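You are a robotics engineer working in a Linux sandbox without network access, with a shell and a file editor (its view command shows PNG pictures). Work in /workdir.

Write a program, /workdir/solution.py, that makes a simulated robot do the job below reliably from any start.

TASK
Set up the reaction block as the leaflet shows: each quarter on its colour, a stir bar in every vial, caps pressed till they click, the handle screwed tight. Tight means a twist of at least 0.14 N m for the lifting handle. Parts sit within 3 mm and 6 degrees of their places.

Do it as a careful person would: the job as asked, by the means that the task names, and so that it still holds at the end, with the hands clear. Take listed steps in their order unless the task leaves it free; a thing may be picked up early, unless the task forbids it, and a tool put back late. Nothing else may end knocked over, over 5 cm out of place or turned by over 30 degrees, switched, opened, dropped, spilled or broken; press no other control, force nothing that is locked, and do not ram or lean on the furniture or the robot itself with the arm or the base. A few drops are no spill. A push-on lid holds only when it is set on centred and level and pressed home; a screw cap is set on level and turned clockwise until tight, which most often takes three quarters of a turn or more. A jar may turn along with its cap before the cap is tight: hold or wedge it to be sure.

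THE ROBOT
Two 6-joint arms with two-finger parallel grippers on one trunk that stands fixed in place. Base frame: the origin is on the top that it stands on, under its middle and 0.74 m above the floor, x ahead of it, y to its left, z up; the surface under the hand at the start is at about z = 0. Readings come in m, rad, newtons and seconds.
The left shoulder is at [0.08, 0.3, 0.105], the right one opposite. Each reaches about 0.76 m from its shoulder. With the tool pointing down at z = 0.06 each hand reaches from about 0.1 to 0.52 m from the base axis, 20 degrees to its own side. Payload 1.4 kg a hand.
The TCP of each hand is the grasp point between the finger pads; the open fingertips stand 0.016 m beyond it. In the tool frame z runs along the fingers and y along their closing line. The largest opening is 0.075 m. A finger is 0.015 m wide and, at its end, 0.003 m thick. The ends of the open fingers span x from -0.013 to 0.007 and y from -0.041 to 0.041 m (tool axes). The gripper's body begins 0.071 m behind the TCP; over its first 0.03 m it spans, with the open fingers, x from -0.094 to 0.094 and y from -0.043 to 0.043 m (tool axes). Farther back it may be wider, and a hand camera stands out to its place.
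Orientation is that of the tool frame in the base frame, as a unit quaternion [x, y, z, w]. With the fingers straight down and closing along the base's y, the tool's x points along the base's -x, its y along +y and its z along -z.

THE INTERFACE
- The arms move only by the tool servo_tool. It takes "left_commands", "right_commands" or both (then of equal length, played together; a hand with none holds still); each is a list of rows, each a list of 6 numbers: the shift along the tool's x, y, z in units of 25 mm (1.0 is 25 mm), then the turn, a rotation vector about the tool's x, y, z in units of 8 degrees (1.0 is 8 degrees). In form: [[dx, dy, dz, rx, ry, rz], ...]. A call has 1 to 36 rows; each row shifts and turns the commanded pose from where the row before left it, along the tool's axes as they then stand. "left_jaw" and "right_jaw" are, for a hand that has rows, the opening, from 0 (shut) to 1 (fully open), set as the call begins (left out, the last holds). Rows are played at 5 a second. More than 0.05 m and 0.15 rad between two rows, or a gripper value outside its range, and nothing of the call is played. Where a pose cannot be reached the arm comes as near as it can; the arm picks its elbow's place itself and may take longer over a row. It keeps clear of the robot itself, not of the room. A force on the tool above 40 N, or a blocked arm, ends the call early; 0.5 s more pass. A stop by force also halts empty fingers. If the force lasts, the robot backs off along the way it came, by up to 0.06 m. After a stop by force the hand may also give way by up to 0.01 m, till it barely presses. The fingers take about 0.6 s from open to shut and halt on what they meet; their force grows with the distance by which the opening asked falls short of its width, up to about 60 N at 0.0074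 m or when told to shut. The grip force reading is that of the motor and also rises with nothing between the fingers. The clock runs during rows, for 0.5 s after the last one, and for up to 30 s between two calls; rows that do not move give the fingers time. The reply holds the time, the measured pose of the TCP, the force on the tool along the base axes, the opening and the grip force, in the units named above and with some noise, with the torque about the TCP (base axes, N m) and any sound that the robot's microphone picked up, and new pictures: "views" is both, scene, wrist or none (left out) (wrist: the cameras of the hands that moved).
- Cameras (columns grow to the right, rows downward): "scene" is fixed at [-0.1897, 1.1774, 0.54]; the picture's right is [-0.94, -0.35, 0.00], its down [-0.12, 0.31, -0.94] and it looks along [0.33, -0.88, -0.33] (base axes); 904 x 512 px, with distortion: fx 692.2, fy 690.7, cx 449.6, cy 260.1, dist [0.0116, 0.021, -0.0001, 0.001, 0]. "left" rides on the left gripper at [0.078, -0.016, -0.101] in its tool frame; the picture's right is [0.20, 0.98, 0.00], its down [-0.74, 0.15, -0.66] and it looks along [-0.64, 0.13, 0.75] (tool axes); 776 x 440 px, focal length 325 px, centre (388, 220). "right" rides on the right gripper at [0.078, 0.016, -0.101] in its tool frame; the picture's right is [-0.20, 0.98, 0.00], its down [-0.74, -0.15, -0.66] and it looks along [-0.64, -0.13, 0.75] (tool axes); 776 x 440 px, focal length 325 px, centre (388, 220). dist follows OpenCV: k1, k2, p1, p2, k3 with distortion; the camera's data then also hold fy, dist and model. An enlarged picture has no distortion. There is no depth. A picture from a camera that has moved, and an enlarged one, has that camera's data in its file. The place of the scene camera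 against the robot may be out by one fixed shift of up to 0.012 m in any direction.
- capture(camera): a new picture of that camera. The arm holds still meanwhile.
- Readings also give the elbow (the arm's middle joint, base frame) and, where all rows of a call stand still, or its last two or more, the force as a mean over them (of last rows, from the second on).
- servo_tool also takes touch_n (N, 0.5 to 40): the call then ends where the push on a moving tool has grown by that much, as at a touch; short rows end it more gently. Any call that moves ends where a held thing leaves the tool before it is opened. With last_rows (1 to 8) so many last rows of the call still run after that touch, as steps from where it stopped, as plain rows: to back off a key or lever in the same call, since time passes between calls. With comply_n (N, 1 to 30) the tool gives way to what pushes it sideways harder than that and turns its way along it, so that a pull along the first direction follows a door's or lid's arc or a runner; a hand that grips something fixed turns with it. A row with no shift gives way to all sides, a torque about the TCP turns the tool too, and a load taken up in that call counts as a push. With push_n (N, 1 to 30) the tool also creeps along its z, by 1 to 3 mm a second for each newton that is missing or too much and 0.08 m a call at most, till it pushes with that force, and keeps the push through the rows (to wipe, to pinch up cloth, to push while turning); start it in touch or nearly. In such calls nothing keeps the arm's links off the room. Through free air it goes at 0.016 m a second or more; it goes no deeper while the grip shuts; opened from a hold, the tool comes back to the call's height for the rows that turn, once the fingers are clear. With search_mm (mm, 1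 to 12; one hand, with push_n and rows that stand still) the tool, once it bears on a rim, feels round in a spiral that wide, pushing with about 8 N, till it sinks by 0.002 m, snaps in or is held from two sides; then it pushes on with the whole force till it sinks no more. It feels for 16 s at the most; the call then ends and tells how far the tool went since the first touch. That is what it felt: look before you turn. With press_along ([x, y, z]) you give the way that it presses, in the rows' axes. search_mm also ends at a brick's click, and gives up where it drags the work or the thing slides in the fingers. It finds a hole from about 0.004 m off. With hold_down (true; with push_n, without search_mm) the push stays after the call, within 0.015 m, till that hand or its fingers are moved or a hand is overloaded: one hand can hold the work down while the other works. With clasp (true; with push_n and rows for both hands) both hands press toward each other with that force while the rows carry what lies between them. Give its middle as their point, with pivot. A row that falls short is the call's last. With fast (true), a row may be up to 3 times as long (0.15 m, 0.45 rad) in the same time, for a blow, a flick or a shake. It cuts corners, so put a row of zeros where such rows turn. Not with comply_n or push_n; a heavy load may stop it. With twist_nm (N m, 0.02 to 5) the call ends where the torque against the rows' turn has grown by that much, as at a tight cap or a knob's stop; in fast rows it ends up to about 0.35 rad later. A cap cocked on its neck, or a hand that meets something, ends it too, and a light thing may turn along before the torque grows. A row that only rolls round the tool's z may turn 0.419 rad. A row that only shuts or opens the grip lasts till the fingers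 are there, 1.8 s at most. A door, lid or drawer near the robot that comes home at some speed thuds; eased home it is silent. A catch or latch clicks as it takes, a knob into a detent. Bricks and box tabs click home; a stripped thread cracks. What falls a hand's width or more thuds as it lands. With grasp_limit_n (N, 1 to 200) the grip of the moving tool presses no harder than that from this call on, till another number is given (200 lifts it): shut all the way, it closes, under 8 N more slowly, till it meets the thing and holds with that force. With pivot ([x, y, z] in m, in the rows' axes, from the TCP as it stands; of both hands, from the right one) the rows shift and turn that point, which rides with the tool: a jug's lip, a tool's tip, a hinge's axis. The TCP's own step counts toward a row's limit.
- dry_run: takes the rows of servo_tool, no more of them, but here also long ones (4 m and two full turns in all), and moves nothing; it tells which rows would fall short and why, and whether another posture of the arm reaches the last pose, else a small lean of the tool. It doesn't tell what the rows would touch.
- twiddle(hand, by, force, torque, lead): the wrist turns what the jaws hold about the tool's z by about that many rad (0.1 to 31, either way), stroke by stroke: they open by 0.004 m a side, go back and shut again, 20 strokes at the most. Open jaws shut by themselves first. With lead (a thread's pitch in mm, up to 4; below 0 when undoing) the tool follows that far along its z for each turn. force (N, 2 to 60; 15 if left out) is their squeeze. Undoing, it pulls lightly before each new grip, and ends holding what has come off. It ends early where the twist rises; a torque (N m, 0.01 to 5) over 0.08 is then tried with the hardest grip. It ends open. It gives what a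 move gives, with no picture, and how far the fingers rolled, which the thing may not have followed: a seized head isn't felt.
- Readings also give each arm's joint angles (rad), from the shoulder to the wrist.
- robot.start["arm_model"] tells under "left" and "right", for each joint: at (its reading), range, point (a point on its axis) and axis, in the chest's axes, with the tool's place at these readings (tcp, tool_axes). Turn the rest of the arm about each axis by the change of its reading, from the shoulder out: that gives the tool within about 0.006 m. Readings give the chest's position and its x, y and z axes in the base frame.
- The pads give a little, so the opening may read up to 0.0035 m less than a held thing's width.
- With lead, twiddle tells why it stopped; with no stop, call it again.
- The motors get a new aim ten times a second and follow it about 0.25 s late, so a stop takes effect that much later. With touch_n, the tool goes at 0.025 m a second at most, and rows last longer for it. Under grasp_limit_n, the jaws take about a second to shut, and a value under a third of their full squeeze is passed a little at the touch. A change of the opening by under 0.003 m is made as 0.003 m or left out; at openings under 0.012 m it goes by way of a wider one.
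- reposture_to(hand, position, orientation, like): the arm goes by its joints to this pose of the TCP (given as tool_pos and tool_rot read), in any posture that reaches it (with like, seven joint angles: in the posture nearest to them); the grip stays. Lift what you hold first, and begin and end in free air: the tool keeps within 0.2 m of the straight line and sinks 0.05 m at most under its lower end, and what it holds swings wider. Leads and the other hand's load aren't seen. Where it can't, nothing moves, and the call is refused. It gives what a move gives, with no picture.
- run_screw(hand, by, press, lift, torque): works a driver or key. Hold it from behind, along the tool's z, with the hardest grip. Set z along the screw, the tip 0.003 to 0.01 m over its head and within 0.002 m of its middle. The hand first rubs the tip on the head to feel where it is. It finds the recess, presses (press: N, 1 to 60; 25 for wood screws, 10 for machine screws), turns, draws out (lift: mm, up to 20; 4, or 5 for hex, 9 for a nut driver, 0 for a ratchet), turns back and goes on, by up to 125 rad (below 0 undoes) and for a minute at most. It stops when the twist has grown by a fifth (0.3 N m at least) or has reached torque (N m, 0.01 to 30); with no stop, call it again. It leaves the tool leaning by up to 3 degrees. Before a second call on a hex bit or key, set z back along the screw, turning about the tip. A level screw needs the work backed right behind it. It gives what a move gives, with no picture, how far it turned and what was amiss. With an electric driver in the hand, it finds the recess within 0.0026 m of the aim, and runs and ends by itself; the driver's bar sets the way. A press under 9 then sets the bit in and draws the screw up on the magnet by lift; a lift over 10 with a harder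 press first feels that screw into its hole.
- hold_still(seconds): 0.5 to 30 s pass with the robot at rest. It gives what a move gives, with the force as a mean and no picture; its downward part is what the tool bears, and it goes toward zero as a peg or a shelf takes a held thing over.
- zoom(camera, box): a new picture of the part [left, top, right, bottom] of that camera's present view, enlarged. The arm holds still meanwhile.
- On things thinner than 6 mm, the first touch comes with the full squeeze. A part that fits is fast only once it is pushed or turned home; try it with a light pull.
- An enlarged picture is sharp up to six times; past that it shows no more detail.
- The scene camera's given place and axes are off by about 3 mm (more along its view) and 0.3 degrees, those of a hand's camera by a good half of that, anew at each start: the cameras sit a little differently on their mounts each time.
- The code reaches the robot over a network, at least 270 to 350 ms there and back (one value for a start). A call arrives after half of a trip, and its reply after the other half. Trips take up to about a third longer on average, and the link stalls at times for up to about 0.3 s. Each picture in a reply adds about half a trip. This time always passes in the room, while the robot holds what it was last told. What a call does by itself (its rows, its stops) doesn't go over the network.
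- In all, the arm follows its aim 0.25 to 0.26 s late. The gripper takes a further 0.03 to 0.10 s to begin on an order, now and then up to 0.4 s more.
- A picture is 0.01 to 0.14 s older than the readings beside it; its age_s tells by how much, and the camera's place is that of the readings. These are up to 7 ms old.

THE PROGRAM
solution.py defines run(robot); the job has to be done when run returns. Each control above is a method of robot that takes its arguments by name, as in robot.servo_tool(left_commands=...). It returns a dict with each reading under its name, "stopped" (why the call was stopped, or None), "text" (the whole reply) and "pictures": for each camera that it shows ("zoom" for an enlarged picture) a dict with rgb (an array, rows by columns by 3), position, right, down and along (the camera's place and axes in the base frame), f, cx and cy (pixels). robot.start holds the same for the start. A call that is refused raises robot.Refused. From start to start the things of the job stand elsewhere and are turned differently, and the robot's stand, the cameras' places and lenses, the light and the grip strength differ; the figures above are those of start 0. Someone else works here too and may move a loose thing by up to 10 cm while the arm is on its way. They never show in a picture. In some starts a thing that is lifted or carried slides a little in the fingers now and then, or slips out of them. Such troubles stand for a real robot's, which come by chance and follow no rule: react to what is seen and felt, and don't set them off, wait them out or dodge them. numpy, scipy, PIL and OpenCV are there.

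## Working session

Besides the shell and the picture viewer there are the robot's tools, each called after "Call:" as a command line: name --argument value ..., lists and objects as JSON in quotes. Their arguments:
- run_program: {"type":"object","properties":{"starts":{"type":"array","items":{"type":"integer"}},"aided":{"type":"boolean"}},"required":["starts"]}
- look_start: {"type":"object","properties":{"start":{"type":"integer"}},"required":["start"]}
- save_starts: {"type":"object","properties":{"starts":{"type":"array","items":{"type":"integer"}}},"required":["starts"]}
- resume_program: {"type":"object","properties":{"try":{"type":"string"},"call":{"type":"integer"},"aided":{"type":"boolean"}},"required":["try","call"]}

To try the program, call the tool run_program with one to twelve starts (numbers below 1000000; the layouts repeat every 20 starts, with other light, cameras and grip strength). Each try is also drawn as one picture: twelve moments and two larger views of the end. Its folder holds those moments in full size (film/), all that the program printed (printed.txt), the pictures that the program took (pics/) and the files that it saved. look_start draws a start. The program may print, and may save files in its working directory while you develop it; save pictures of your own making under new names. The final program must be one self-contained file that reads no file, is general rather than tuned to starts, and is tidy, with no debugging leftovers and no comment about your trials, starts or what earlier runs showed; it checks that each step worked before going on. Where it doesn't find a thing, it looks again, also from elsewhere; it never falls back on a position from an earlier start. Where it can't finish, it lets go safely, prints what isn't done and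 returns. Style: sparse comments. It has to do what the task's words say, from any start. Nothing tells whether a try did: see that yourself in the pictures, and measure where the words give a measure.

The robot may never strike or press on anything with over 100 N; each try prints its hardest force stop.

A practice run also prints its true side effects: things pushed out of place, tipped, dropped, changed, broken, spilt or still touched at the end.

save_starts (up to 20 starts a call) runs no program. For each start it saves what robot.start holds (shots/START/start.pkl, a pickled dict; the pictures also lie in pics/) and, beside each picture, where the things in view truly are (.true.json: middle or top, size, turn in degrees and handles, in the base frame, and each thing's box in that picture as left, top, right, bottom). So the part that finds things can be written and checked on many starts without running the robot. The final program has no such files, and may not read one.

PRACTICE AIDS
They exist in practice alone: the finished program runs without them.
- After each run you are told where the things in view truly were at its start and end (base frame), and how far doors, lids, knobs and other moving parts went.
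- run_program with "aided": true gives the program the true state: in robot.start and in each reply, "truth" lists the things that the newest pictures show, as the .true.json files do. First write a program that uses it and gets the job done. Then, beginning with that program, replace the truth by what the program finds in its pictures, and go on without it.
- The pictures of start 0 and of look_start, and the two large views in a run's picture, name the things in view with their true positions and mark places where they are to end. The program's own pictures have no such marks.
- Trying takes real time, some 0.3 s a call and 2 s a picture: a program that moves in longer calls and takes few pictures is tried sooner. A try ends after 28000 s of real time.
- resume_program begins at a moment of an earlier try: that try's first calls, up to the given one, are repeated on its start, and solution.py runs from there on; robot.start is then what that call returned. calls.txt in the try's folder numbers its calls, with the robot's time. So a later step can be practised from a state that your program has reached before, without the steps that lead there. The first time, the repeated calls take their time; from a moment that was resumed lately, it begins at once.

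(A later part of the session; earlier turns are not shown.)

```bash
cd /workdir && ls && wc -l src/* dev/* && cat build.sh ed.py && cat src/a_kin.py src/b_shapes.py
```

```text
__pycache__
build.sh
dev
devlib.py
ed.py
layouts.txt
mont.py
old
pics
rec.py
runs
shots
solution.py
src
start0
view
     132 src/a_kin.py
     228 src/b_shapes.py
      79 src/c_view.py
     146 src/d_fit.py
      20 src/dbg.py
     154 src/e_arm.py
      87 src/f_room.py
     177 src/g_find.py
     115 src/h_cell.py
      20 dev/cal1.pkl
      21 dev/cal1.py
      23 dev/cal2.py
      35 dev/common.py
      18 dev/cover.py
      13 dev/crops.py
      29 dev/data.py
   33976 dev/dims.pkl
      17 dev/dims.py
      83 dev/dims2.py
      16 dev/dims3.py
      23 dev/find1.py
      62 dev/holder_dims.py
      21 dev/hviews.pkl
      18 dev/lead.py
      14 dev/lead2.py
      10 dev/mosaic.py
      15 dev/vial1.py
      29 dev/x_settle.py
       7 dev/x_survey.py
   35588 total
#!/bin/bash
# build.sh EXTRA... : concatenates src/[a-z]_*.py and the extras into solution.py
cd /workdir; cat src/[a-z]_*.py "$@" > solution.py; python3 -m py_compile solution.py && wc -l solution.py
def sub(f,a,b,n=1):
    f='/workdir/'+f;s=open(f).read();assert a in s,(f,a);open(f,'w').write(s.replace(a,b) if n==0 else s.replace(a,b,n))
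def cut(f,a,b,new):
    f='/workdir/'+f;s=open(f).read();i=s.index(a);j=s.index(b,i+1) if b else len(s);open(f,'w').write(s[:i]+new+s[j:])
import itertools

import cv2
import numpy as np
from scipy.optimize import least_squares
from scipy.spatial.transform import Rotation

DEG = np.pi / 180
EX, EY, EZ = np.eye(3)

# Arm joints: azimuth, shoulder, elbow, wrist pitch, wrist yaw, roll.
SHOULDER = (0.02, 0.1051)
UPPER, FORE, WRIST, TOOL = 0.264, (0.245, 0.06), 0.074, np.array([0.044, 0, 0.1663])
LOW = np.array([-2.5, -1.2, 0.72, -1.5, -1.45, -2.05])
HIGH = np.array([2.5, 2.0, 3.0, 1.536, 1.45, 2.05])
TOOL_AXES = np.array([[0.0, 0, 1], [0, 1, 0], [-1, 0, 0]])


def unit(v):
    return v / np.maximum(np.linalg.norm(v, axis=-1, keepdims=True), 1e-12)


def norm(v):
    return np.linalg.norm(v, axis=-1)


def wrap(a):
    return (a + np.pi) % (2 * np.pi) - np.pi


def grid(*axes):
    return np.stack(np.meshgrid(*axes, indexing="ij"), -1).reshape(-1, len(axes)).astype(float)


def turn(v):
    return cv2.Rodrigues(np.asarray(v, float))[0]


def turn_of(R):
    return Rotation.from_matrix(R).as_rotvec()


def about(axis, angle):
    c, s = np.cos(angle), np.sin(angle)
    i, j = (axis + 1) % 3, (axis + 2) % 3
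    R = np.zeros(np.shape(angle) + (3, 3))
    R[..., axis, axis] = 1
    R[..., i, i] = R[..., j, j] = c
    R[..., j, i], R[..., i, j] = s, -s
    return R


def pose(p=(0, 0, 0), R=np.eye(3)):
    T = np.zeros(np.broadcast_shapes(np.shape(p)[:-1], np.shape(R)[:-2]) + (4, 4))
    T[..., :3, :3], T[..., :3, 3], T[..., 3, 3] = R, p, 1
    return T


def inv(T):
    return np.linalg.inv(T)


def put(T, P):
    return P @ np.swapaxes(T[..., :3, :3], -1, -2) + (T[..., None, :3, 3] if T.ndim > 2 else T[:3, 3])


def shifted(T, d):
    T = T.copy()
    T[..., :3, 3] += d
    return T


def nudged(T, x):
    return pose(T[:3, 3] + x[:3], turn(x[3:]) @ T[:3, :3])


def change(A, B):
    return np.r_[B[:3, 3] - A[:3, 3], turn_of(B[:3, :3] @ A[:3, :3].T)]


def yaw_of(T):
    return np.arctan2(T[1, 0], T[0, 0])


def tilt_of(T):
    return np.arccos(np.clip(T[2, 2], -1, 1))


def heading(a):
    return np.stack([np.cos(a), np.sin(a), 0 * a], -1)


def links(base, q):
    """Poses of upper arm, forearm, wrist link and tool for joint angles q (..., 6)."""
    q = np.asarray(q, float)
    Z = about(2, q[..., 0])
    upper = pose(base + Z @ [SHOULDER[0], 0, SHOULDER[1]], Z @ about(1, q[..., 1]))
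    fore = upper @ pose([0, 0, UPPER], about(1, q[..., 2] - np.pi / 2))
    wrist = fore @ pose([FORE[0], 0, FORE[1]], about(1, q[..., 3]))
    hand = wrist @ pose([WRIST, 0, 0], about(2, q[..., 4]) @ about(0, q[..., 5]))
    return upper, fore, wrist, hand @ pose(TOOL_AXES @ TOOL, TOOL_AXES)


def forward(base, q):
    return links(base, q)[3]


def inverse(base, T):
    W = T[..., :3, 3] - T[..., :3, :3] @ TOOL - base
    azimuth = np.arctan2(W[..., 1], W[..., 0])
    M = about(2, -azimuth) @ T[..., :3, :3] @ TOOL_AXES.T
    pitch = np.arctan2(-M[..., 2, 0], M[..., 0, 0])
    r = np.hypot(W[..., 0], W[..., 1]) - SHOULDER[0] - WRIST * np.cos(pitch)
    h = W[..., 2] - SHOULDER[1] + WRIST * np.sin(pitch)
    fore = np.hypot(*FORE)
    bend = np.arccos(np.clip((r * r + h * h - UPPER ** 2 - fore ** 2) / (2 * UPPER * fore), -1, 1))
    shoulder = np.arctan2(r, h) - np.arctan2(fore * np.sin(bend), UPPER + fore * np.cos(bend))
    elbow = bend + np.arctan2(FORE[1], FORE[0])
    return np.stack([azimuth, shoulder, elbow, wrap(pitch - shoulder - elbow + np.pi / 2),
                     np.arcsin(np.clip(M[..., 1, 0], -1, 1)), np.arctan2(-M[..., 1, 2], M[..., 1, 1])], -1)


def leeway(q):
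    return np.minimum(q - LOW, HIGH - q).min(-1)


def aimed(base, p, tilt=0.0, roll=0.0, side=0.0):
    """Tool pose at p, leaning away from the arm's base by tilt and to its left by side."""
    Z = about(2, np.arctan2(p[1] - base[1], p[0] - base[0]))
    return pose(p, Z @ about(1, -tilt) @ about(0, side) @ np.diag([-1.0, 1, -1]) @ about(2, roll))




def radius(P):
    return np.hypot(P[..., 0], P[..., 1])


def tube(P, inner, outer, low, high):
    r = radius(P)
    d = np.maximum(r - outer, np.maximum(low - P[..., 2], P[..., 2] - high))
    return np.maximum(d, inner - r) if inner else d


def block(P, low, high):
    return np.maximum(np.subtract(low, P), P - high).max(-1)


def circle(r, z, n, face, paint, centre=(0, 0), start=0.0, span=2 * np.pi):
    """An edge: points, tangents, the way (outward, upward) in which its face lies, and that face's paint."""
    a = start + (np.arange(n) + 0.5) * span / n
    return heading(a) * r + [*centre, z], heading(a + np.pi / 2), heading(a) * face[0] + EZ * face[1], paint


def line(a, b, n, face, paint):
    a, b = np.array(a, float), np.array(b, float)
    return a + (b - a) * np.linspace(0.08, 0.92, n)[:, None], np.tile(unit(b - a), (n, 1)), np.tile(face, (n, 1)), paint


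def flanks(eye, r, low, high, n, paint):
    a, half = np.arctan2(eye[1], eye[0]), np.arccos(min(1.0, r / max(radius(eye), 1e-6)))
    return [line(d * r + low * EZ, d * r + high * EZ, n, -d, paint) for d in heading(np.array([a - half, a + half]))]


INWARD, OUTWARD, UPWARD, DOWNWARD = (-1, 0), (1, 0), (0, 1), (0, -1)
QUADRANT = {"yellow": 0, "green": np.pi / 2, "blue": np.pi, "red": -np.pi / 2}
PLATE, FLOOR, RIM, POST, STUD = 0.066, 0.072, 0.084, 0.106, 0.118
PITCH_CIRCLE = 0.037


def spots(r, z, n):
    return circle(r, z, n, INWARD, None)[0]


class Shape:
    """Lean and spin say how far a resting part may be off its guess; drop is the height of its painted body."""
    opaque, symmetric, paint, lean, spin, count = True, True, "steel", 4 * DEG, 1e-4, 1
    outer, height, drop = 0.0, 0.0, 0.0

    def __init__(self, paint=None):
        self.paint = paint or self.paint
        self.middle = EZ * self.height / 2
        self.bound = np.hypot(self.outer, self.height / 2)

    def stencil(self):
        """Points of the top face, and points just beside it."""
        return spots(self.outer * 0.6, self.height - 0.002, 8), spots(self.outer + 0.005, self.height - 0.002, 12)


class Leaflet(Shape):
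    """A board that leans back along x, with the origin in the middle of its foot."""
    outer, height = 0.33, 0.28

    def distance(self, P):
        return np.maximum(block(P, (0, -0.215, -0.1), (0.2, 0.215, self.height)), 0.48 * P[..., 2] - 0.877 * P[..., 0])


class Stirrer(Shape):
    outer, height, symmetric = 0.15, STUD, False

    def edges(self, eye):
        dots = [circle(0.013, FLOOR, 28, INWARD, c, 0.036 * heading(a + np.pi / 4)[:2]) for c, a in QUADRANT.items()]
        return dots + [circle(0.062, RIM - 0.002, 40, OUTWARD, "steel"), circle(0.066, RIM - 0.0003, 40, INWARD, "steel"),
                       circle(0.008, POST - 0.001, 12, INWARD, "steel"), circle(0.002, STUD, 8, INWARD, "steel"),
                       *flanks(eye, 0.008, FLOOR + 0.012, POST, 6, "steel")]

    def distance(self, P):
        rim = np.maximum(tube(P, 0.062, 0.066, PLATE, RIM), (P[..., 2] - RIM + 0.064 - radius(P)) * 0.707)
        ribs = np.maximum(tube(P, 0, 0.062, PLATE, FLOOR + 0.008), np.minimum(abs(P[..., 0]), abs(P[..., 1])) - 0.0015)
        return np.minimum.reduce([block(P, (-0.125, -0.08, -0.1), (0.081, 0.08, 0.056)), tube(P, 0, 0.077, 0.05, PLATE),
                                  tube(P, 0, 0.066, 0.05, FLOOR), rim, ribs, tube(P, 0, 0.008, FLOOR, POST), tube(P, 0, 0.003, POST, STUD)])


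class Ring(Shape):
    inner, outer, height, paint = 0.0666, 0.075, 0.028, "white"
    drop = height

    def stencil(self):
        return spots(0.071, self.height, 24), np.vstack([spots(0.059, self.height, 16), spots(0.083, self.height, 16)])

    def edges(self, eye):
        return [circle(self.outer, 0.0275, 48, INWARD, "white"), circle(self.outer, 0.001, 48, UPWARD, "white"),
                circle(self.inner, 0.026, 48, OUTWARD, "white"), circle(self.inner, 0.0017, 48, UPWARD, "white"),
                *flanks(eye, self.outer, 0, self.height, 4, "white")]

    def distance(self, P):
        return np.maximum(tube(P, self.inner, self.outer, 0, self.height), (P[..., 2] - 0.026 + self.inner - radius(P)) * 0.707)


class Quarter(Shape):
    """Its origin lies under the vial hole, its x points away from the holder's axis."""
    outer, height, symmetric = 0.044, 0.034, False
    arc, flat, nose, bore, depth = 0.0609, 0.0019, 0.0095, 0.01425, 0.028
    socket, drop, lean, spin = np.array([0.0061, -0.0298]), height, 6 * DEG, 8 * DEG

    def stencil(self):
        P = grid(np.arange(-0.036, 0.037, 0.006), np.arange(-0.051, 0.052, 0.006), [self.height])
        d = self.outline(P)
        return P[(d < -0.002) & (radius(P) > self.bore + 0.002)][::2], P[(d > 0.002) & (d < 0.007)][::2]

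    def outline(self, P):
        Q = P + EX * PITCH_CIRCLE
        return np.maximum.reduce([radius(Q) - self.arc, self.nose - Q[..., 0], self.flat - (Q[..., 0] - abs(Q[..., 1])) * 0.7071])

    def corners(self):
        far, near = np.sqrt(self.arc ** 2 - self.flat ** 2), self.nose * np.sqrt(2) - self.flat
        P = np.array([[near, self.flat, 0], [far, self.flat, 0], [self.flat, far, 0], [self.flat, near, 0]])
        return P @ about(2, np.pi / 4) - EX * PITCH_CIRCLE

    def edges(self, eye):
        C, top, half, paint = self.corners() + EZ * 0.0003, EZ * 0.0333, np.pi / 4 - np.arcsin(self.flat / self.arc), self.paint
        out = [circle(self.arc, z, 14, face, paint, (-PITCH_CIRCLE, 0), -half, 2 * half) for z, face in ((0.0003, UPWARD), (0.0336, INWARD))]
        out += [circle(self.bore, 0.0325, 24, OUTWARD, paint)]
        for i, j, n in ((0, 1, 10), (2, 3, 10), (3, 0, 3)):
            out += [line(C[i], C[j], n, EZ, paint), line(C[i] + top, C[j] + top, n, np.cross(EZ, unit(C[j] - C[i])), paint)]
        out += [line(c, c + top, 5, -unit(c), paint) for c in C]
        if paint == "red":
            out += [circle(0.0025, 0.0325, 10, OUTWARD, paint, self.socket)]
        return out

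    def distance(self, P):
        body = np.maximum.reduce([self.outline(P), -P[..., 2], P[..., 2] - 0.0336])
        r = np.minimum(radius(P) - self.bore, radius(P[..., :2] - self.socket) - 0.0025 if self.paint == "red" else 1)
        hole = np.minimum(r, (r + 0.0325 - P[..., 2]) * 0.707)
        return np.maximum(body, -np.maximum(hole, self.height - self.depth - P[..., 2]))


class Handle(Shape):
    outer, height, shaft, neck, paint = 0.014, 0.074, 0.007, 0.055, "black"
    drop = height - neck

    def edges(self, eye):
        return [circle(0.0118, 0.073, 20, INWARD, "black"), circle(0.013, self.neck, 24, UPWARD, "black"),
                circle(self.shaft, 0, 20, UPWARD, "steel"), circle(self.shaft, 0.0126, 20, UPWARD, "steel"),
                *flanks(eye, 0.0135, self.neck, self.height, 5, "black"), *flanks(eye, self.shaft, 0, self.neck, 14, "steel")]

    def distance(self, P):
        return np.minimum(tube(P, 0, self.shaft, 0, self.height), tube(P, 0, 0.0132, self.neck, 0.073))


class Probe(Shape):
    outer, height, rod, neck, paint = 0.0065, 0.1, 0.002, 0.0768, "orange"
    drop = height - neck

    def edges(self, eye):
        return [circle(self.outer, 0.098, 16, INWARD, "orange"), circle(self.outer, self.neck, 16, UPWARD, "orange"),
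                *flanks(eye, self.outer, self.neck, self.height, 8, "orange"), *flanks(eye, self.rod, 0, self.neck, 18, "steel")]

    def distance(self, P):
        return np.minimum(tube(P, 0, self.rod, 0, self.height), tube(P, 0, self.outer, self.neck, 0.098))


class Vial(Shape):
    outer, height, label, opaque, paint = 0.013, 0.062, (0.039, 0.049), False, "label"
    count, lean = 4, 2 * DEG

    def edges(self, eye):
        return [circle(0.0133, self.label[0], 28, UPWARD, "label"), circle(0.0133, self.label[1], 28, DOWNWARD, "label"),
                circle(self.outer, self.height, 20, INWARD, "steel"), circle(0.012, 0, 20, INWARD, "steel"),
                *flanks(eye, 0.0133, *self.label, 4, "label"), *flanks(eye, self.outer, 0, self.height, 12, "steel")]

    def distance(self, P):
        return tube(P, 0, self.outer, 0, self.height)


class Cap(Shape):
    outer, height, paint = 0.0169, 0.012, "orange"
    count, lean, drop = 4, 10 * DEG, height

    def edges(self, eye):
        return [circle(self.outer, 0.0108, 28, INWARD, "orange"), circle(self.outer, 0.0003, 28, UPWARD, "orange"),
                *flanks(eye, self.outer, 0, self.height, 3, "orange")]

    def distance(self, P):
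        return np.maximum(tube(P, 0, self.outer, 0, self.height), (radius(P) - self.outer + P[..., 2] - 0.0108) * 0.707)


class Bar(Shape):
    """A short rod along y, with the origin in its middle."""
    outer, thick, symmetric, paint = 0.009, 0.0035, False, "label"
    count, lean, spin, drop = 4, 2 * DEG, 10 * DEG, 0.002

    def stencil(self):
        return grid([0], np.linspace(-0.006, 0.006, 4), [0.001]), spots(1, 0, 12) * [0.008, 0.0135, 0]

    def edges(self, eye):
        R = about(0, -np.pi / 2)
        rod = [circle(0.0022, -self.outer, 10, UPWARD, "label"), circle(0.0022, self.outer, 10, DOWNWARD, "label"),
               *flanks(eye @ R, 0.0034, -0.007, 0.007, 8, "label")]
        return [(P @ R.T, along @ R.T, face @ R.T, paint) for P, along, face, paint in rod]

    def distance(self, P):
        return tube(P[..., [2, 0, 1]], 0, self.thick, -self.outer, self.outer)


class Post(Shape):
    def __init__(self, outer, height):
        self.outer, self.height = outer, height
        super().__init__()

    def distance(self, P):
        return tube(P, 0, self.outer, 0, self.height)


def doubts(shift, lean, spin=None, rise=None, R=np.eye(3)):
    S = np.diag(np.array([shift, shift, rise or shift, lean, lean, spin or lean]) ** 2)
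    B = np.kron(np.eye(2), R)
    return B @ S @ B.T


class Part:
    def __init__(self, shape, T, doubt=None):
        self.shape, self.T, self.holder, self.grip, self.seated = shape, T, None, None, False
        self.doubt = doubts(0.004, 3 * DEG) if doubt is None else doubt

    def pose_in(self, view):
        return view.tool @ self.grip if self.holder is view.arm else self.T

    def nudge(self, x):
        self.T = nudged(self.T, x)
```

```bash
cd /workdir && cat src/c_view.py src/d_fit.py src/e_arm.py
```

```text
FINGER = np.array([[0.016, -0.005, 0.0035], [-0.010, -0.027, 0.0086], [-0.032, -0.046, 0.016],
                   [-0.046, -0.060, 0.023], [-0.057, -0.094, 0.027], [-0.072, -0.094, 0.027]])
FINGER_EDGE = 0.007


def finger_slices(gap):
    """Corners of both fingers, level by level, in the tool frame: (2, levels, 4, 3)."""
    return np.array([[[[x, side * (gap / 2 + t), z] for x in (FINGER_EDGE, back) for t in (0, thick)]
                      for z, back, thick in FINGER] for side in (-1, 1)])


class View:
    def __init__(self, picture, arm):
        self.arm, self.joints, self.gap = arm, arm.joints(), arm.gap
        self.f, self.centre = picture["f"], np.array([picture["cx"], picture["cy"]]) - 0.5
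        self.size = np.array(picture["rgb"].shape[1::-1])
        balanced = picture["rgb"][..., :3].astype(np.float32) * arm.balance
        self.smooth = np.clip(cv2.GaussianBlur(balanced, (0, 0), 0.7) + 0.5, 0, 255).astype(np.uint8)
        self.update()
        self.free = self.unmasked()

    def update(self):
        self.tool = self.arm.true_pose(self.joints)
        self.place(self.tool @ self.arm.lens)

    def place(self, cam):
        self.cam, self.eye, self.back = cam, cam[:3, 3], inv(cam)

    def nudge(self, x):
        self.place(nudged(self.cam, x))
        self.tool = self.cam @ inv(self.arm.lens)

    def pixel(self, P):
        Q = put(self.back, P)
        return self.centre + self.f * Q[..., :2] / np.maximum(Q[..., 2:], 0.005)

    def ray(self, uv):
        d = (np.asarray(uv, float) - self.centre) / self.f
        return unit(np.concatenate([d, np.ones(d.shape[:-1] + (1,))], -1) @ self.cam[:3, :3].T)

    def at_height(self, uv, z):
        d = self.ray(uv)
        return self.eye + d * (z - self.eye[2]) / np.minimum(d[..., 2:], -0.02)

    def inside(self, uv, border=2):
        return ((uv > border) & (uv < self.size - 1 - border)).all(-1)

    def cover(self, bodies):
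        """The pixels that these convex bodies take up."""
        mask = np.zeros(self.smooth.shape[:2], np.uint8)
        for P in bodies:
            P = P[put(self.back, P)[:, 2] > 0.005]
            if len(P):
                cv2.fillConvexPoly(mask, cv2.convexHull(np.round(np.clip(self.pixel(P), -9000, 9000)).astype(np.int32)), 1)
        k = 2 * int(self.f * 0.006) + 1
        return cv2.dilate(mask, np.ones((k, k), np.uint8)) > 0

    def unmasked(self):
        body = grid((-0.09, 0.009), (-0.045, 0.045), (-0.07, -0.088))
        fingers = [f[k:k + 2].reshape(-1, 3) for f in finger_slices(self.gap) for k in range(len(f) - 1)]
        return ~self.cover(put(self.tool, P) for P in fingers + [body])

    def pick(self, image, uv):
        i = np.clip(uv + 0.5, 0, self.size - 1).astype(int)
        return image[i[..., 1], i[..., 0]]

    def open_at(self, uv):
        return self.inside(uv) & self.pick(self.free, uv)

    def sample(self, uv, image=None):
        image = self.smooth if image is None else image
        flat = np.clip(uv.reshape(-1, 2), 0, self.size - 1.001)
        i = flat.astype(int)
        a, b = (flat - i).T.reshape((2, -1) + (1,) * (image.ndim - 2))
        x, y = i.T
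        out = (image[y, x] * (1 - a) + image[y, x + 1] * a) * (1 - b) + (image[y + 1, x] * (1 - a) + image[y + 1, x + 1] * a) * b
        return out.reshape(uv.shape[:-1] + image.shape[2:])




HUES = {"red": 0, "orange": 24, "yellow": 46, "green": 134, "blue": 222, "teal": 165}


def hsv(rgb):
    flat = np.asarray(rgb, np.float32).reshape(-1, 1, 3) / 255
    return cv2.cvtColor(flat, cv2.COLOR_RGB2HSV).reshape(np.shape(rgb))


def ramp(x, zero, one):
    return np.clip((x - zero) / (one - zero), 0, 1)


def likeness(rgb, paint):
    h, s, v = np.moveaxis(hsv(rgb), -1, 0)
    if paint in HUES:
        wide = 2.0 if paint in ("green", "blue") else 1.0
        return ramp(abs((h - HUES[paint] + 180) % 360 - 180), 16 * wide, 8 * wide) * ramp(s, 0.3, 0.45) * ramp(v, 0.03, 0.08)
    if paint == "white":
        return ramp(s, 0.3, 0.18) * ramp(v, 0.2, 0.35)
    if paint == "black":
        return ramp(v, 0.4, 0.25)
    return ramp(s, 0.5, 0.3)


def contrast(inner, outer, paint):
    """How much the step between two colours looks like the border of a face with that paint."""
    step = (inner - outer) / (40 + (inner + outer).mean(-1, keepdims=True) / 2)
    lighter = step.mean(-1)
    size = abs(lighter) + 1.5 * norm(step - lighter[..., None])
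    if paint == "label":
        return np.maximum(lighter, 0) / (abs(lighter) + 0.08) * likeness(inner, "white")
    return size / (size + 0.15) * likeness(inner, paint)


def hidden(P, eye, blockers):
    way = unit(eye - P)
    out = np.zeros(len(P), bool)
    steps = np.r_[np.arange(0.0015, 0.04, 0.002), np.arange(0.04, 0.16, 0.004)]
    for shape, T in blockers:
        middle = put(T, shape.middle) - P
        near = np.flatnonzero(~out & (norm(np.cross(middle, way)) < shape.bound))
        if len(near) and shape.opaque:
            Q = put(inv(T), (P[near, None] + way[near, None] * steps[:, None]).reshape(-1, 3))
            out[near] = (shape.distance(Q).reshape(len(near), -1) < -0.0002).any(1)
    return out


class Trace:
    """The edges of one part that one view can show."""

    def __init__(self, view, part, others=()):
        self.view, self.part = view, part
        T = part.pose_in(view)
        edges = part.shape.edges(put(inv(T), view.eye))
        P, along, inward = (np.concatenate([e[k] for e in edges]) for k in range(3))
        paint = np.concatenate([[e[3]] * len(e[0]) for e in edges])
        keep = view.open_at(view.pixel(put(T, P)))
        keep[keep] = ~hidden(put(T, P[keep]), view.eye, [(p.shape, p.pose_in(view)) for p in {part, *others}])
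        self.P, self.along, self.inward, self.paint = P[keep], along[keep], inward[keep], paint[keep]

    def project(self):
        view, T = self.view, self.part.pose_in(self.view)
        self.world = put(T, self.P)
        self.uv = view.pixel(self.world)
        self.scale = view.f / np.maximum(put(view.back, self.world)[:, 2], 0.02)

    def search(self, reach):
        self.project()
        view, T = self.view, self.part.pose_in(self.view)
        tangent = unit(view.pixel(put(T, self.P + 1e-4 * self.along)) - self.uv)
        normal = tangent[:, ::-1] * [1, -1]
        side = ((view.pixel(put(T, self.P + 1e-4 * self.inward)) - self.uv) * normal).sum(1)
        self.normal = normal * np.where(side < 0, -1, 1)[:, None]
        width = np.maximum(reach * self.scale, 1.5)
        k = np.arange(-10, 11)
        step = np.maximum(width / 5, 0.7)
        spots = self.uv[:, None] + self.normal[:, None] * (step[:, None] * k)[..., None]
        colours = sum(view.sample(spots + tangent[:, None] * t) for t in (-2, 0, 2)) / 3
        strength = np.zeros((len(spots), len(k) - 2))
        for paint in set(self.paint):
            i = self.paint == paint
            strength[i] = contrast(colours[i, 2:], colours[i, :-2], paint)
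        strength *= view.open_at(spots[:, 2:]) & view.open_at(spots[:, :-2])
        slope = norm(colours[:, 2:] - colours[:, :-2]) + 1e-3
        peak = (slope[:, 1:-1] >= slope[:, 2:]) & (slope[:, 1:-1] >= slope[:, :-2])
        strength = strength[:, 1:-1] * peak
        best = (strength * np.exp(-0.5 * (step[:, None] * k[2:-2] / width[:, None]) ** 2)).argmax(1)
        rows = np.arange(len(best))
        a, b, c = (slope[rows, best + j] for j in range(3))
        offset = step * (k[2:-2][best] + np.clip((a - c) / np.minimum(2 * (a + c - 2 * b), -1e-6), -0.5, 0.5))
        self.found, self.strength = self.uv + self.normal * offset[:, None], strength[rows, best]

    def misfit(self):
        """Distances (m) from the edges found, and the directions in which they were measured."""
        self.project()
        view = self.view
        lean = -((self.uv - view.centre) * self.normal).sum(1) / view.f
        return ((self.found - self.uv) * self.normal).sum(1) / self.scale, np.c_[self.normal, lean] @ view.cam[:3, :3].T

    def agreement(self):
        error = self.misfit()[0]
        return ramp(self.strength, 0.08, 0.3) * (abs(error) < 0.0004 + 0.7 / self.scale)


def lever(direction, P, origin):
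    return np.c_[direction, np.cross(P - origin, direction)]


def adjust(views, parts, others=(), reach=0.004, loose=(0.0007, 0.15 * DEG)):
    """Moves parts and cameras, each as far as its doubt allows, till model edges lie on picture edges."""
    things = [*parts, *views]
    slot = {t: slice(6 * k, 6 * k + 6) for k, t in enumerate(things)}
    prior = np.zeros((6 * len(things),) * 2)
    for t in things:
        prior[slot[t], slot[t]] = np.linalg.inv(t.doubt) if t in parts else np.diag(np.repeat(loose, 3) ** -2.0)
    x = np.zeros(len(prior))
    traces = []
    for k, width in enumerate(np.geomspace(reach, 0.0003, 7)):
        if k in (0, 2, 4):
            traces = [t for t in (Trace(v, p, [*parts, *others]) for v in views for p in parts) if len(t.P)]
        for t in traces:
            t.search(width)
        for shrink in (1.0, 0.6, 0.4):
            H, g = prior.copy(), -prior @ x
            for t in traces:
                error, direction = t.misfit()
                noise = np.hypot(0.0002, 0.6 / t.scale)
                weight = t.strength / (noise ** 2 + (width / 4) ** 2) / (1 + (error / (shrink * width + noise)) ** 2) ** 2
                J = np.zeros((len(error), len(x)))
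                J[:, slot[t.part]] = lever(direction, t.world, t.part.pose_in(t.view)[:3, 3])
                if t.part.holder is not t.view.arm:
                    J[:, slot[t.view]] = -lever(direction, t.world, t.view.eye)
                H += J.T @ (J * weight[:, None])
                g += J.T @ (weight * error)
            d = np.linalg.solve(H, g)
            x += d
            for t in things:
                t.nudge(d[slot[t]])
    spread = np.linalg.inv(H)
    for p in parts:
        votes = np.concatenate([t.agreement() for t in traces if t.part is p] + [[]])
        p.points, p.match, p.spread = len(votes), votes.sum() / (len(votes) + 3), spread[slot[p], slot[p]]
    for v in views:
        v.spread, v.traces = spread[slot[v], slot[v]], [t for t in traces if t.view is v]


# Doubt about each joint's zero, its sag under gravity and its play, and about the camera's mount.
MODEL_DOUBT = np.r_[[3 * DEG] * 6, np.array([1e-4, 0.04, 0.04, 0.15, 0.4, 0.2]) * DEG, np.array([0.06] + [0.03] * 5) * DEG,
                    [0.0015] * 3, [0.25 * DEG] * 3]
MODEL_USUAL = np.r_[np.zeros(6), np.array([0, 0.07, 0.04, 0.3, 0.7, 0.3]) * DEG, np.array([0.12] + [0.03] * 5) * DEG, np.zeros(6)]


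def gravity_torques(base, q):
    upper, fore, wrist, tool = links(base, q)
    yaw_point = put(wrist, EX * WRIST)
    points = np.array([base, upper[:3, 3], fore[:3, 3], wrist[:3, 3], yaw_point, yaw_point])
    axes = np.array([EZ, upper[:3, 1], upper[:3, 1], upper[:3, 1], wrist[:3, 2], tool[:3, 2]])
    masses = [(1, 1.2, (points[1] + points[2]) / 2), (2, 1.0, (points[2] + points[3]) / 2), (3, 0.5, yaw_point),
              (5, 0.9, put(tool, np.array([-0.035, 0, -0.09])))]
    return sum((np.arange(6) <= last) * (np.cross(c - points, -9.8 * m * EZ) * axes).sum(1) for last, m, c in masses)


class Model:
    """Where the hand and its camera truly are, given what the motors read."""

    def __init__(self, name, start):
        self.name, self.side = name, 1 if name == "left" else -1
        self.base = np.array([0.06, 0.3 * self.side, 0])
        self.mount = pose([0.0776, -0.016 * self.side, -0.101], about(2, (90 - 11.72 * self.side) * DEG) @ about(0, -41.07 * DEG))
        self.params, self.link, self.drift, self.balance = MODEL_USUAL.copy(), None, np.zeros(6), np.ones(3, np.float32)
        self.read(start)
        picture = start["pictures"][name]
        self.optics, view = (picture["f"], picture["cx"], picture["cy"]), View(picture, self)
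        fingers = np.median(view.smooth[cv2.erode(np.uint8(~view.free), np.ones((15, 15))) > 0], axis=0) + 1
        self.balance = np.float32(fingers.mean() / fingers)

    def read(self, reply):
        a = reply[self.name + "_joint angles"]
        self.q = np.array([-self.side * a[0], a[1], a[3], a[4], self.side * (a[5] - np.pi / 2), -self.side * a[6]])
        self.link = self.q if self.link is None else np.clip(self.link, self.q - 0.002, self.q + 0.002)
        self.gap = reply[self.name + "_finger_gap"]
        self.wrench = np.r_[reply[self.name + "_force"], reply[self.name + "_wrist_torque"]]

    def joints(self):
        return self.q, gravity_torques(self.base, self.q), (self.q - self.link) / 0.002

    def true_angles(self, joints):
        q, torque, play = joints
        return q + self.params[:6] + self.params[6:12] * torque - self.params[12:18] * play + self.drift

    def true_pose(self, joints):
        return forward(self.base, self.true_angles(joints))

    @property
    def angles(self):
        return self.true_angles(self.joints())

    @property
    def tool(self):
        return forward(self.base, self.angles)

    @property
    def lens(self):
        return nudged(self.mount, self.params[18:])


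def calibrate(arms, stirrer, sightings):
    """Fits both arms' models and the stirrer's place to the camera poses that were measured against the stirrer."""
    start, n = stirrer.T, len(MODEL_USUAL)
    doubt = np.r_[MODEL_DOUBT, MODEL_DOUBT, 0.1, 0.1, 0.001, 0.1 * DEG, 0.1 * DEG, 1.0]

    def misfit(x):
        for k, arm in enumerate(arms):
            arm.params = MODEL_USUAL + (x * doubt)[k * n:k * n + n]
        stirrer.T = nudged(start, (x * doubt)[-6:])
        return np.array([weight @ change(arm.true_pose(joints) @ arm.lens, stirrer.T @ seen) for arm, joints, seen, weight in sightings])

    x = np.r_[np.concatenate([arm.params - MODEL_USUAL for arm in arms]), np.zeros(6)] / doubt
    for scale in (30, 10, 4, 4):
        r = misfit(x)
        trust = 1 / np.sqrt(1 + (norm(r) / scale) ** 2)[:, None]
        J = np.array([((misfit(x + 1e-4 * e) - r) * trust).ravel() / 1e-4 for e in np.eye(len(x))]).T
        x = x - np.linalg.solve(J.T @ J + np.eye(len(x)), J.T @ (r * trust).ravel() + x)
    return norm(misfit(x))


def sighting(view, stirrer):
    noise = view.spread * 2 + np.diag(np.repeat([0.0004, 0.08 * DEG], 3) ** 2)
    return view.arm, view.joints, inv(stirrer.T) @ view.cam, np.linalg.inv(np.linalg.cholesky(noise))


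FRICTION = np.array([4.7, 8.5, 9.2, 6.5, 4, 4.7]) * 1e-3
LEAST_MOVE = np.array([0.8, 0.8, 0.9, 1.3, 1.8, 4]) * 1e-3
OPEN = 0.075


def eased(length, step):
    """Marks along a way, with the steps short at its start and shorter still at its end."""
    for n in itertools.count(1):
        steps = np.minimum(step, np.minimum(0.014 * np.arange(1, n + 1), 0.003 * 2.3 ** np.arange(n)[::-1].clip(0, 9)))
        if steps.sum() >= length:
            return np.r_[0, np.cumsum(steps)] * length / steps.sum()


class Arm(Model):
    """Moves along paths of true joint angles, and learns how far its joints trail their commands."""

    def __init__(self, cell, name):
        super().__init__(name, cell.robot.start)
        self.cell, self.held, self.jaw = cell, None, OPEN
        self.command, self.sag, self.friction = self.q.copy(), np.array([0, 0, -0.002, 0, 0, 0]), FRICTION.copy()

    def motor_angles(self, q):
        return q - self.params[:6] - self.params[6:12] * gravity_torques(self.base, q - self.params[:6]) - self.drift

    def leeway(self, q):
        return leeway(q - self.params[:6]) - 0.02

    def play(self, commands, jaw=None, **options):
        if jaw is not None:
            self.jaw, options[self.name + "_jaw"] = jaw, float(np.clip(jaw / OPEN, 0, 1))
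        for k in range(0, len(commands), 36):
            steps = forward(self.base, np.vstack([self.command, commands[k:k + 36]]))
            rows = [[*map(float, np.r_[D[:3, 3] / 0.025, turn_of(D[:3, :3]) / (8 * DEG)])] for D in inv(steps[:-1]) @ steps[1:]]
            reply = self.cell.call("servo_tool", **{self.name + "_commands": rows}, **options)
            self.command = commands[k:k + 36][-1]
            if reply["stopped"]:
                self.command = self.q + self.sag
                break
        return reply

    def follow(self, path, step=0.035, still=0, free=True, **options):
        path = np.vstack([self.angles, path])
        tools = forward(self.base, path)
        turns = Rotation.from_matrix(inv(tools[:-1])[:, :3, :3] @ tools[1:, :3, :3]).magnitude()
        effort = np.maximum.reduce([norm(np.diff(tools[:, :3, 3], axis=0)), turns * 0.28, abs(np.diff(path, axis=0)).max(1) * 0.28])
        time = np.r_[0, np.cumsum(effort + 1e-9)]
        ticks = eased(time[-1], step)
        path = np.array([np.interp(ticks, time, column) for column in path.T]).T
        commands, command, rest, sense = [], self.command, path[0], np.zeros(6)
        for q in path[1:]:
            moves = abs(q - rest) > LEAST_MOVE
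            sense, rest = np.where(moves, np.sign(q - rest), sense), np.where(moves, q, rest)
            command = np.where(moves, self.motor_angles(q) + self.sag + sense * (self.friction + self.params[12:18]), command)
            commands.append(command)
        reply = self.play(np.array(commands + commands[-1:] * still), **options)
        if free:
            self.learn(sense)
        return reply

    def learn(self, sense):
        trail = self.command - self.q - self.sag
        self.command = self.command - (trail - np.clip(trail, -FRICTION - 0.015, FRICTION + 0.015))
        surplus = np.clip(trail - sense * self.friction, -0.005, 0.005) * abs(sense)
        self.sag += 0.5 * surplus
        self.friction = np.clip(self.friction + 0.15 * sense * surplus, 0.5 * FRICTION, 1.6 * FRICTION)
```

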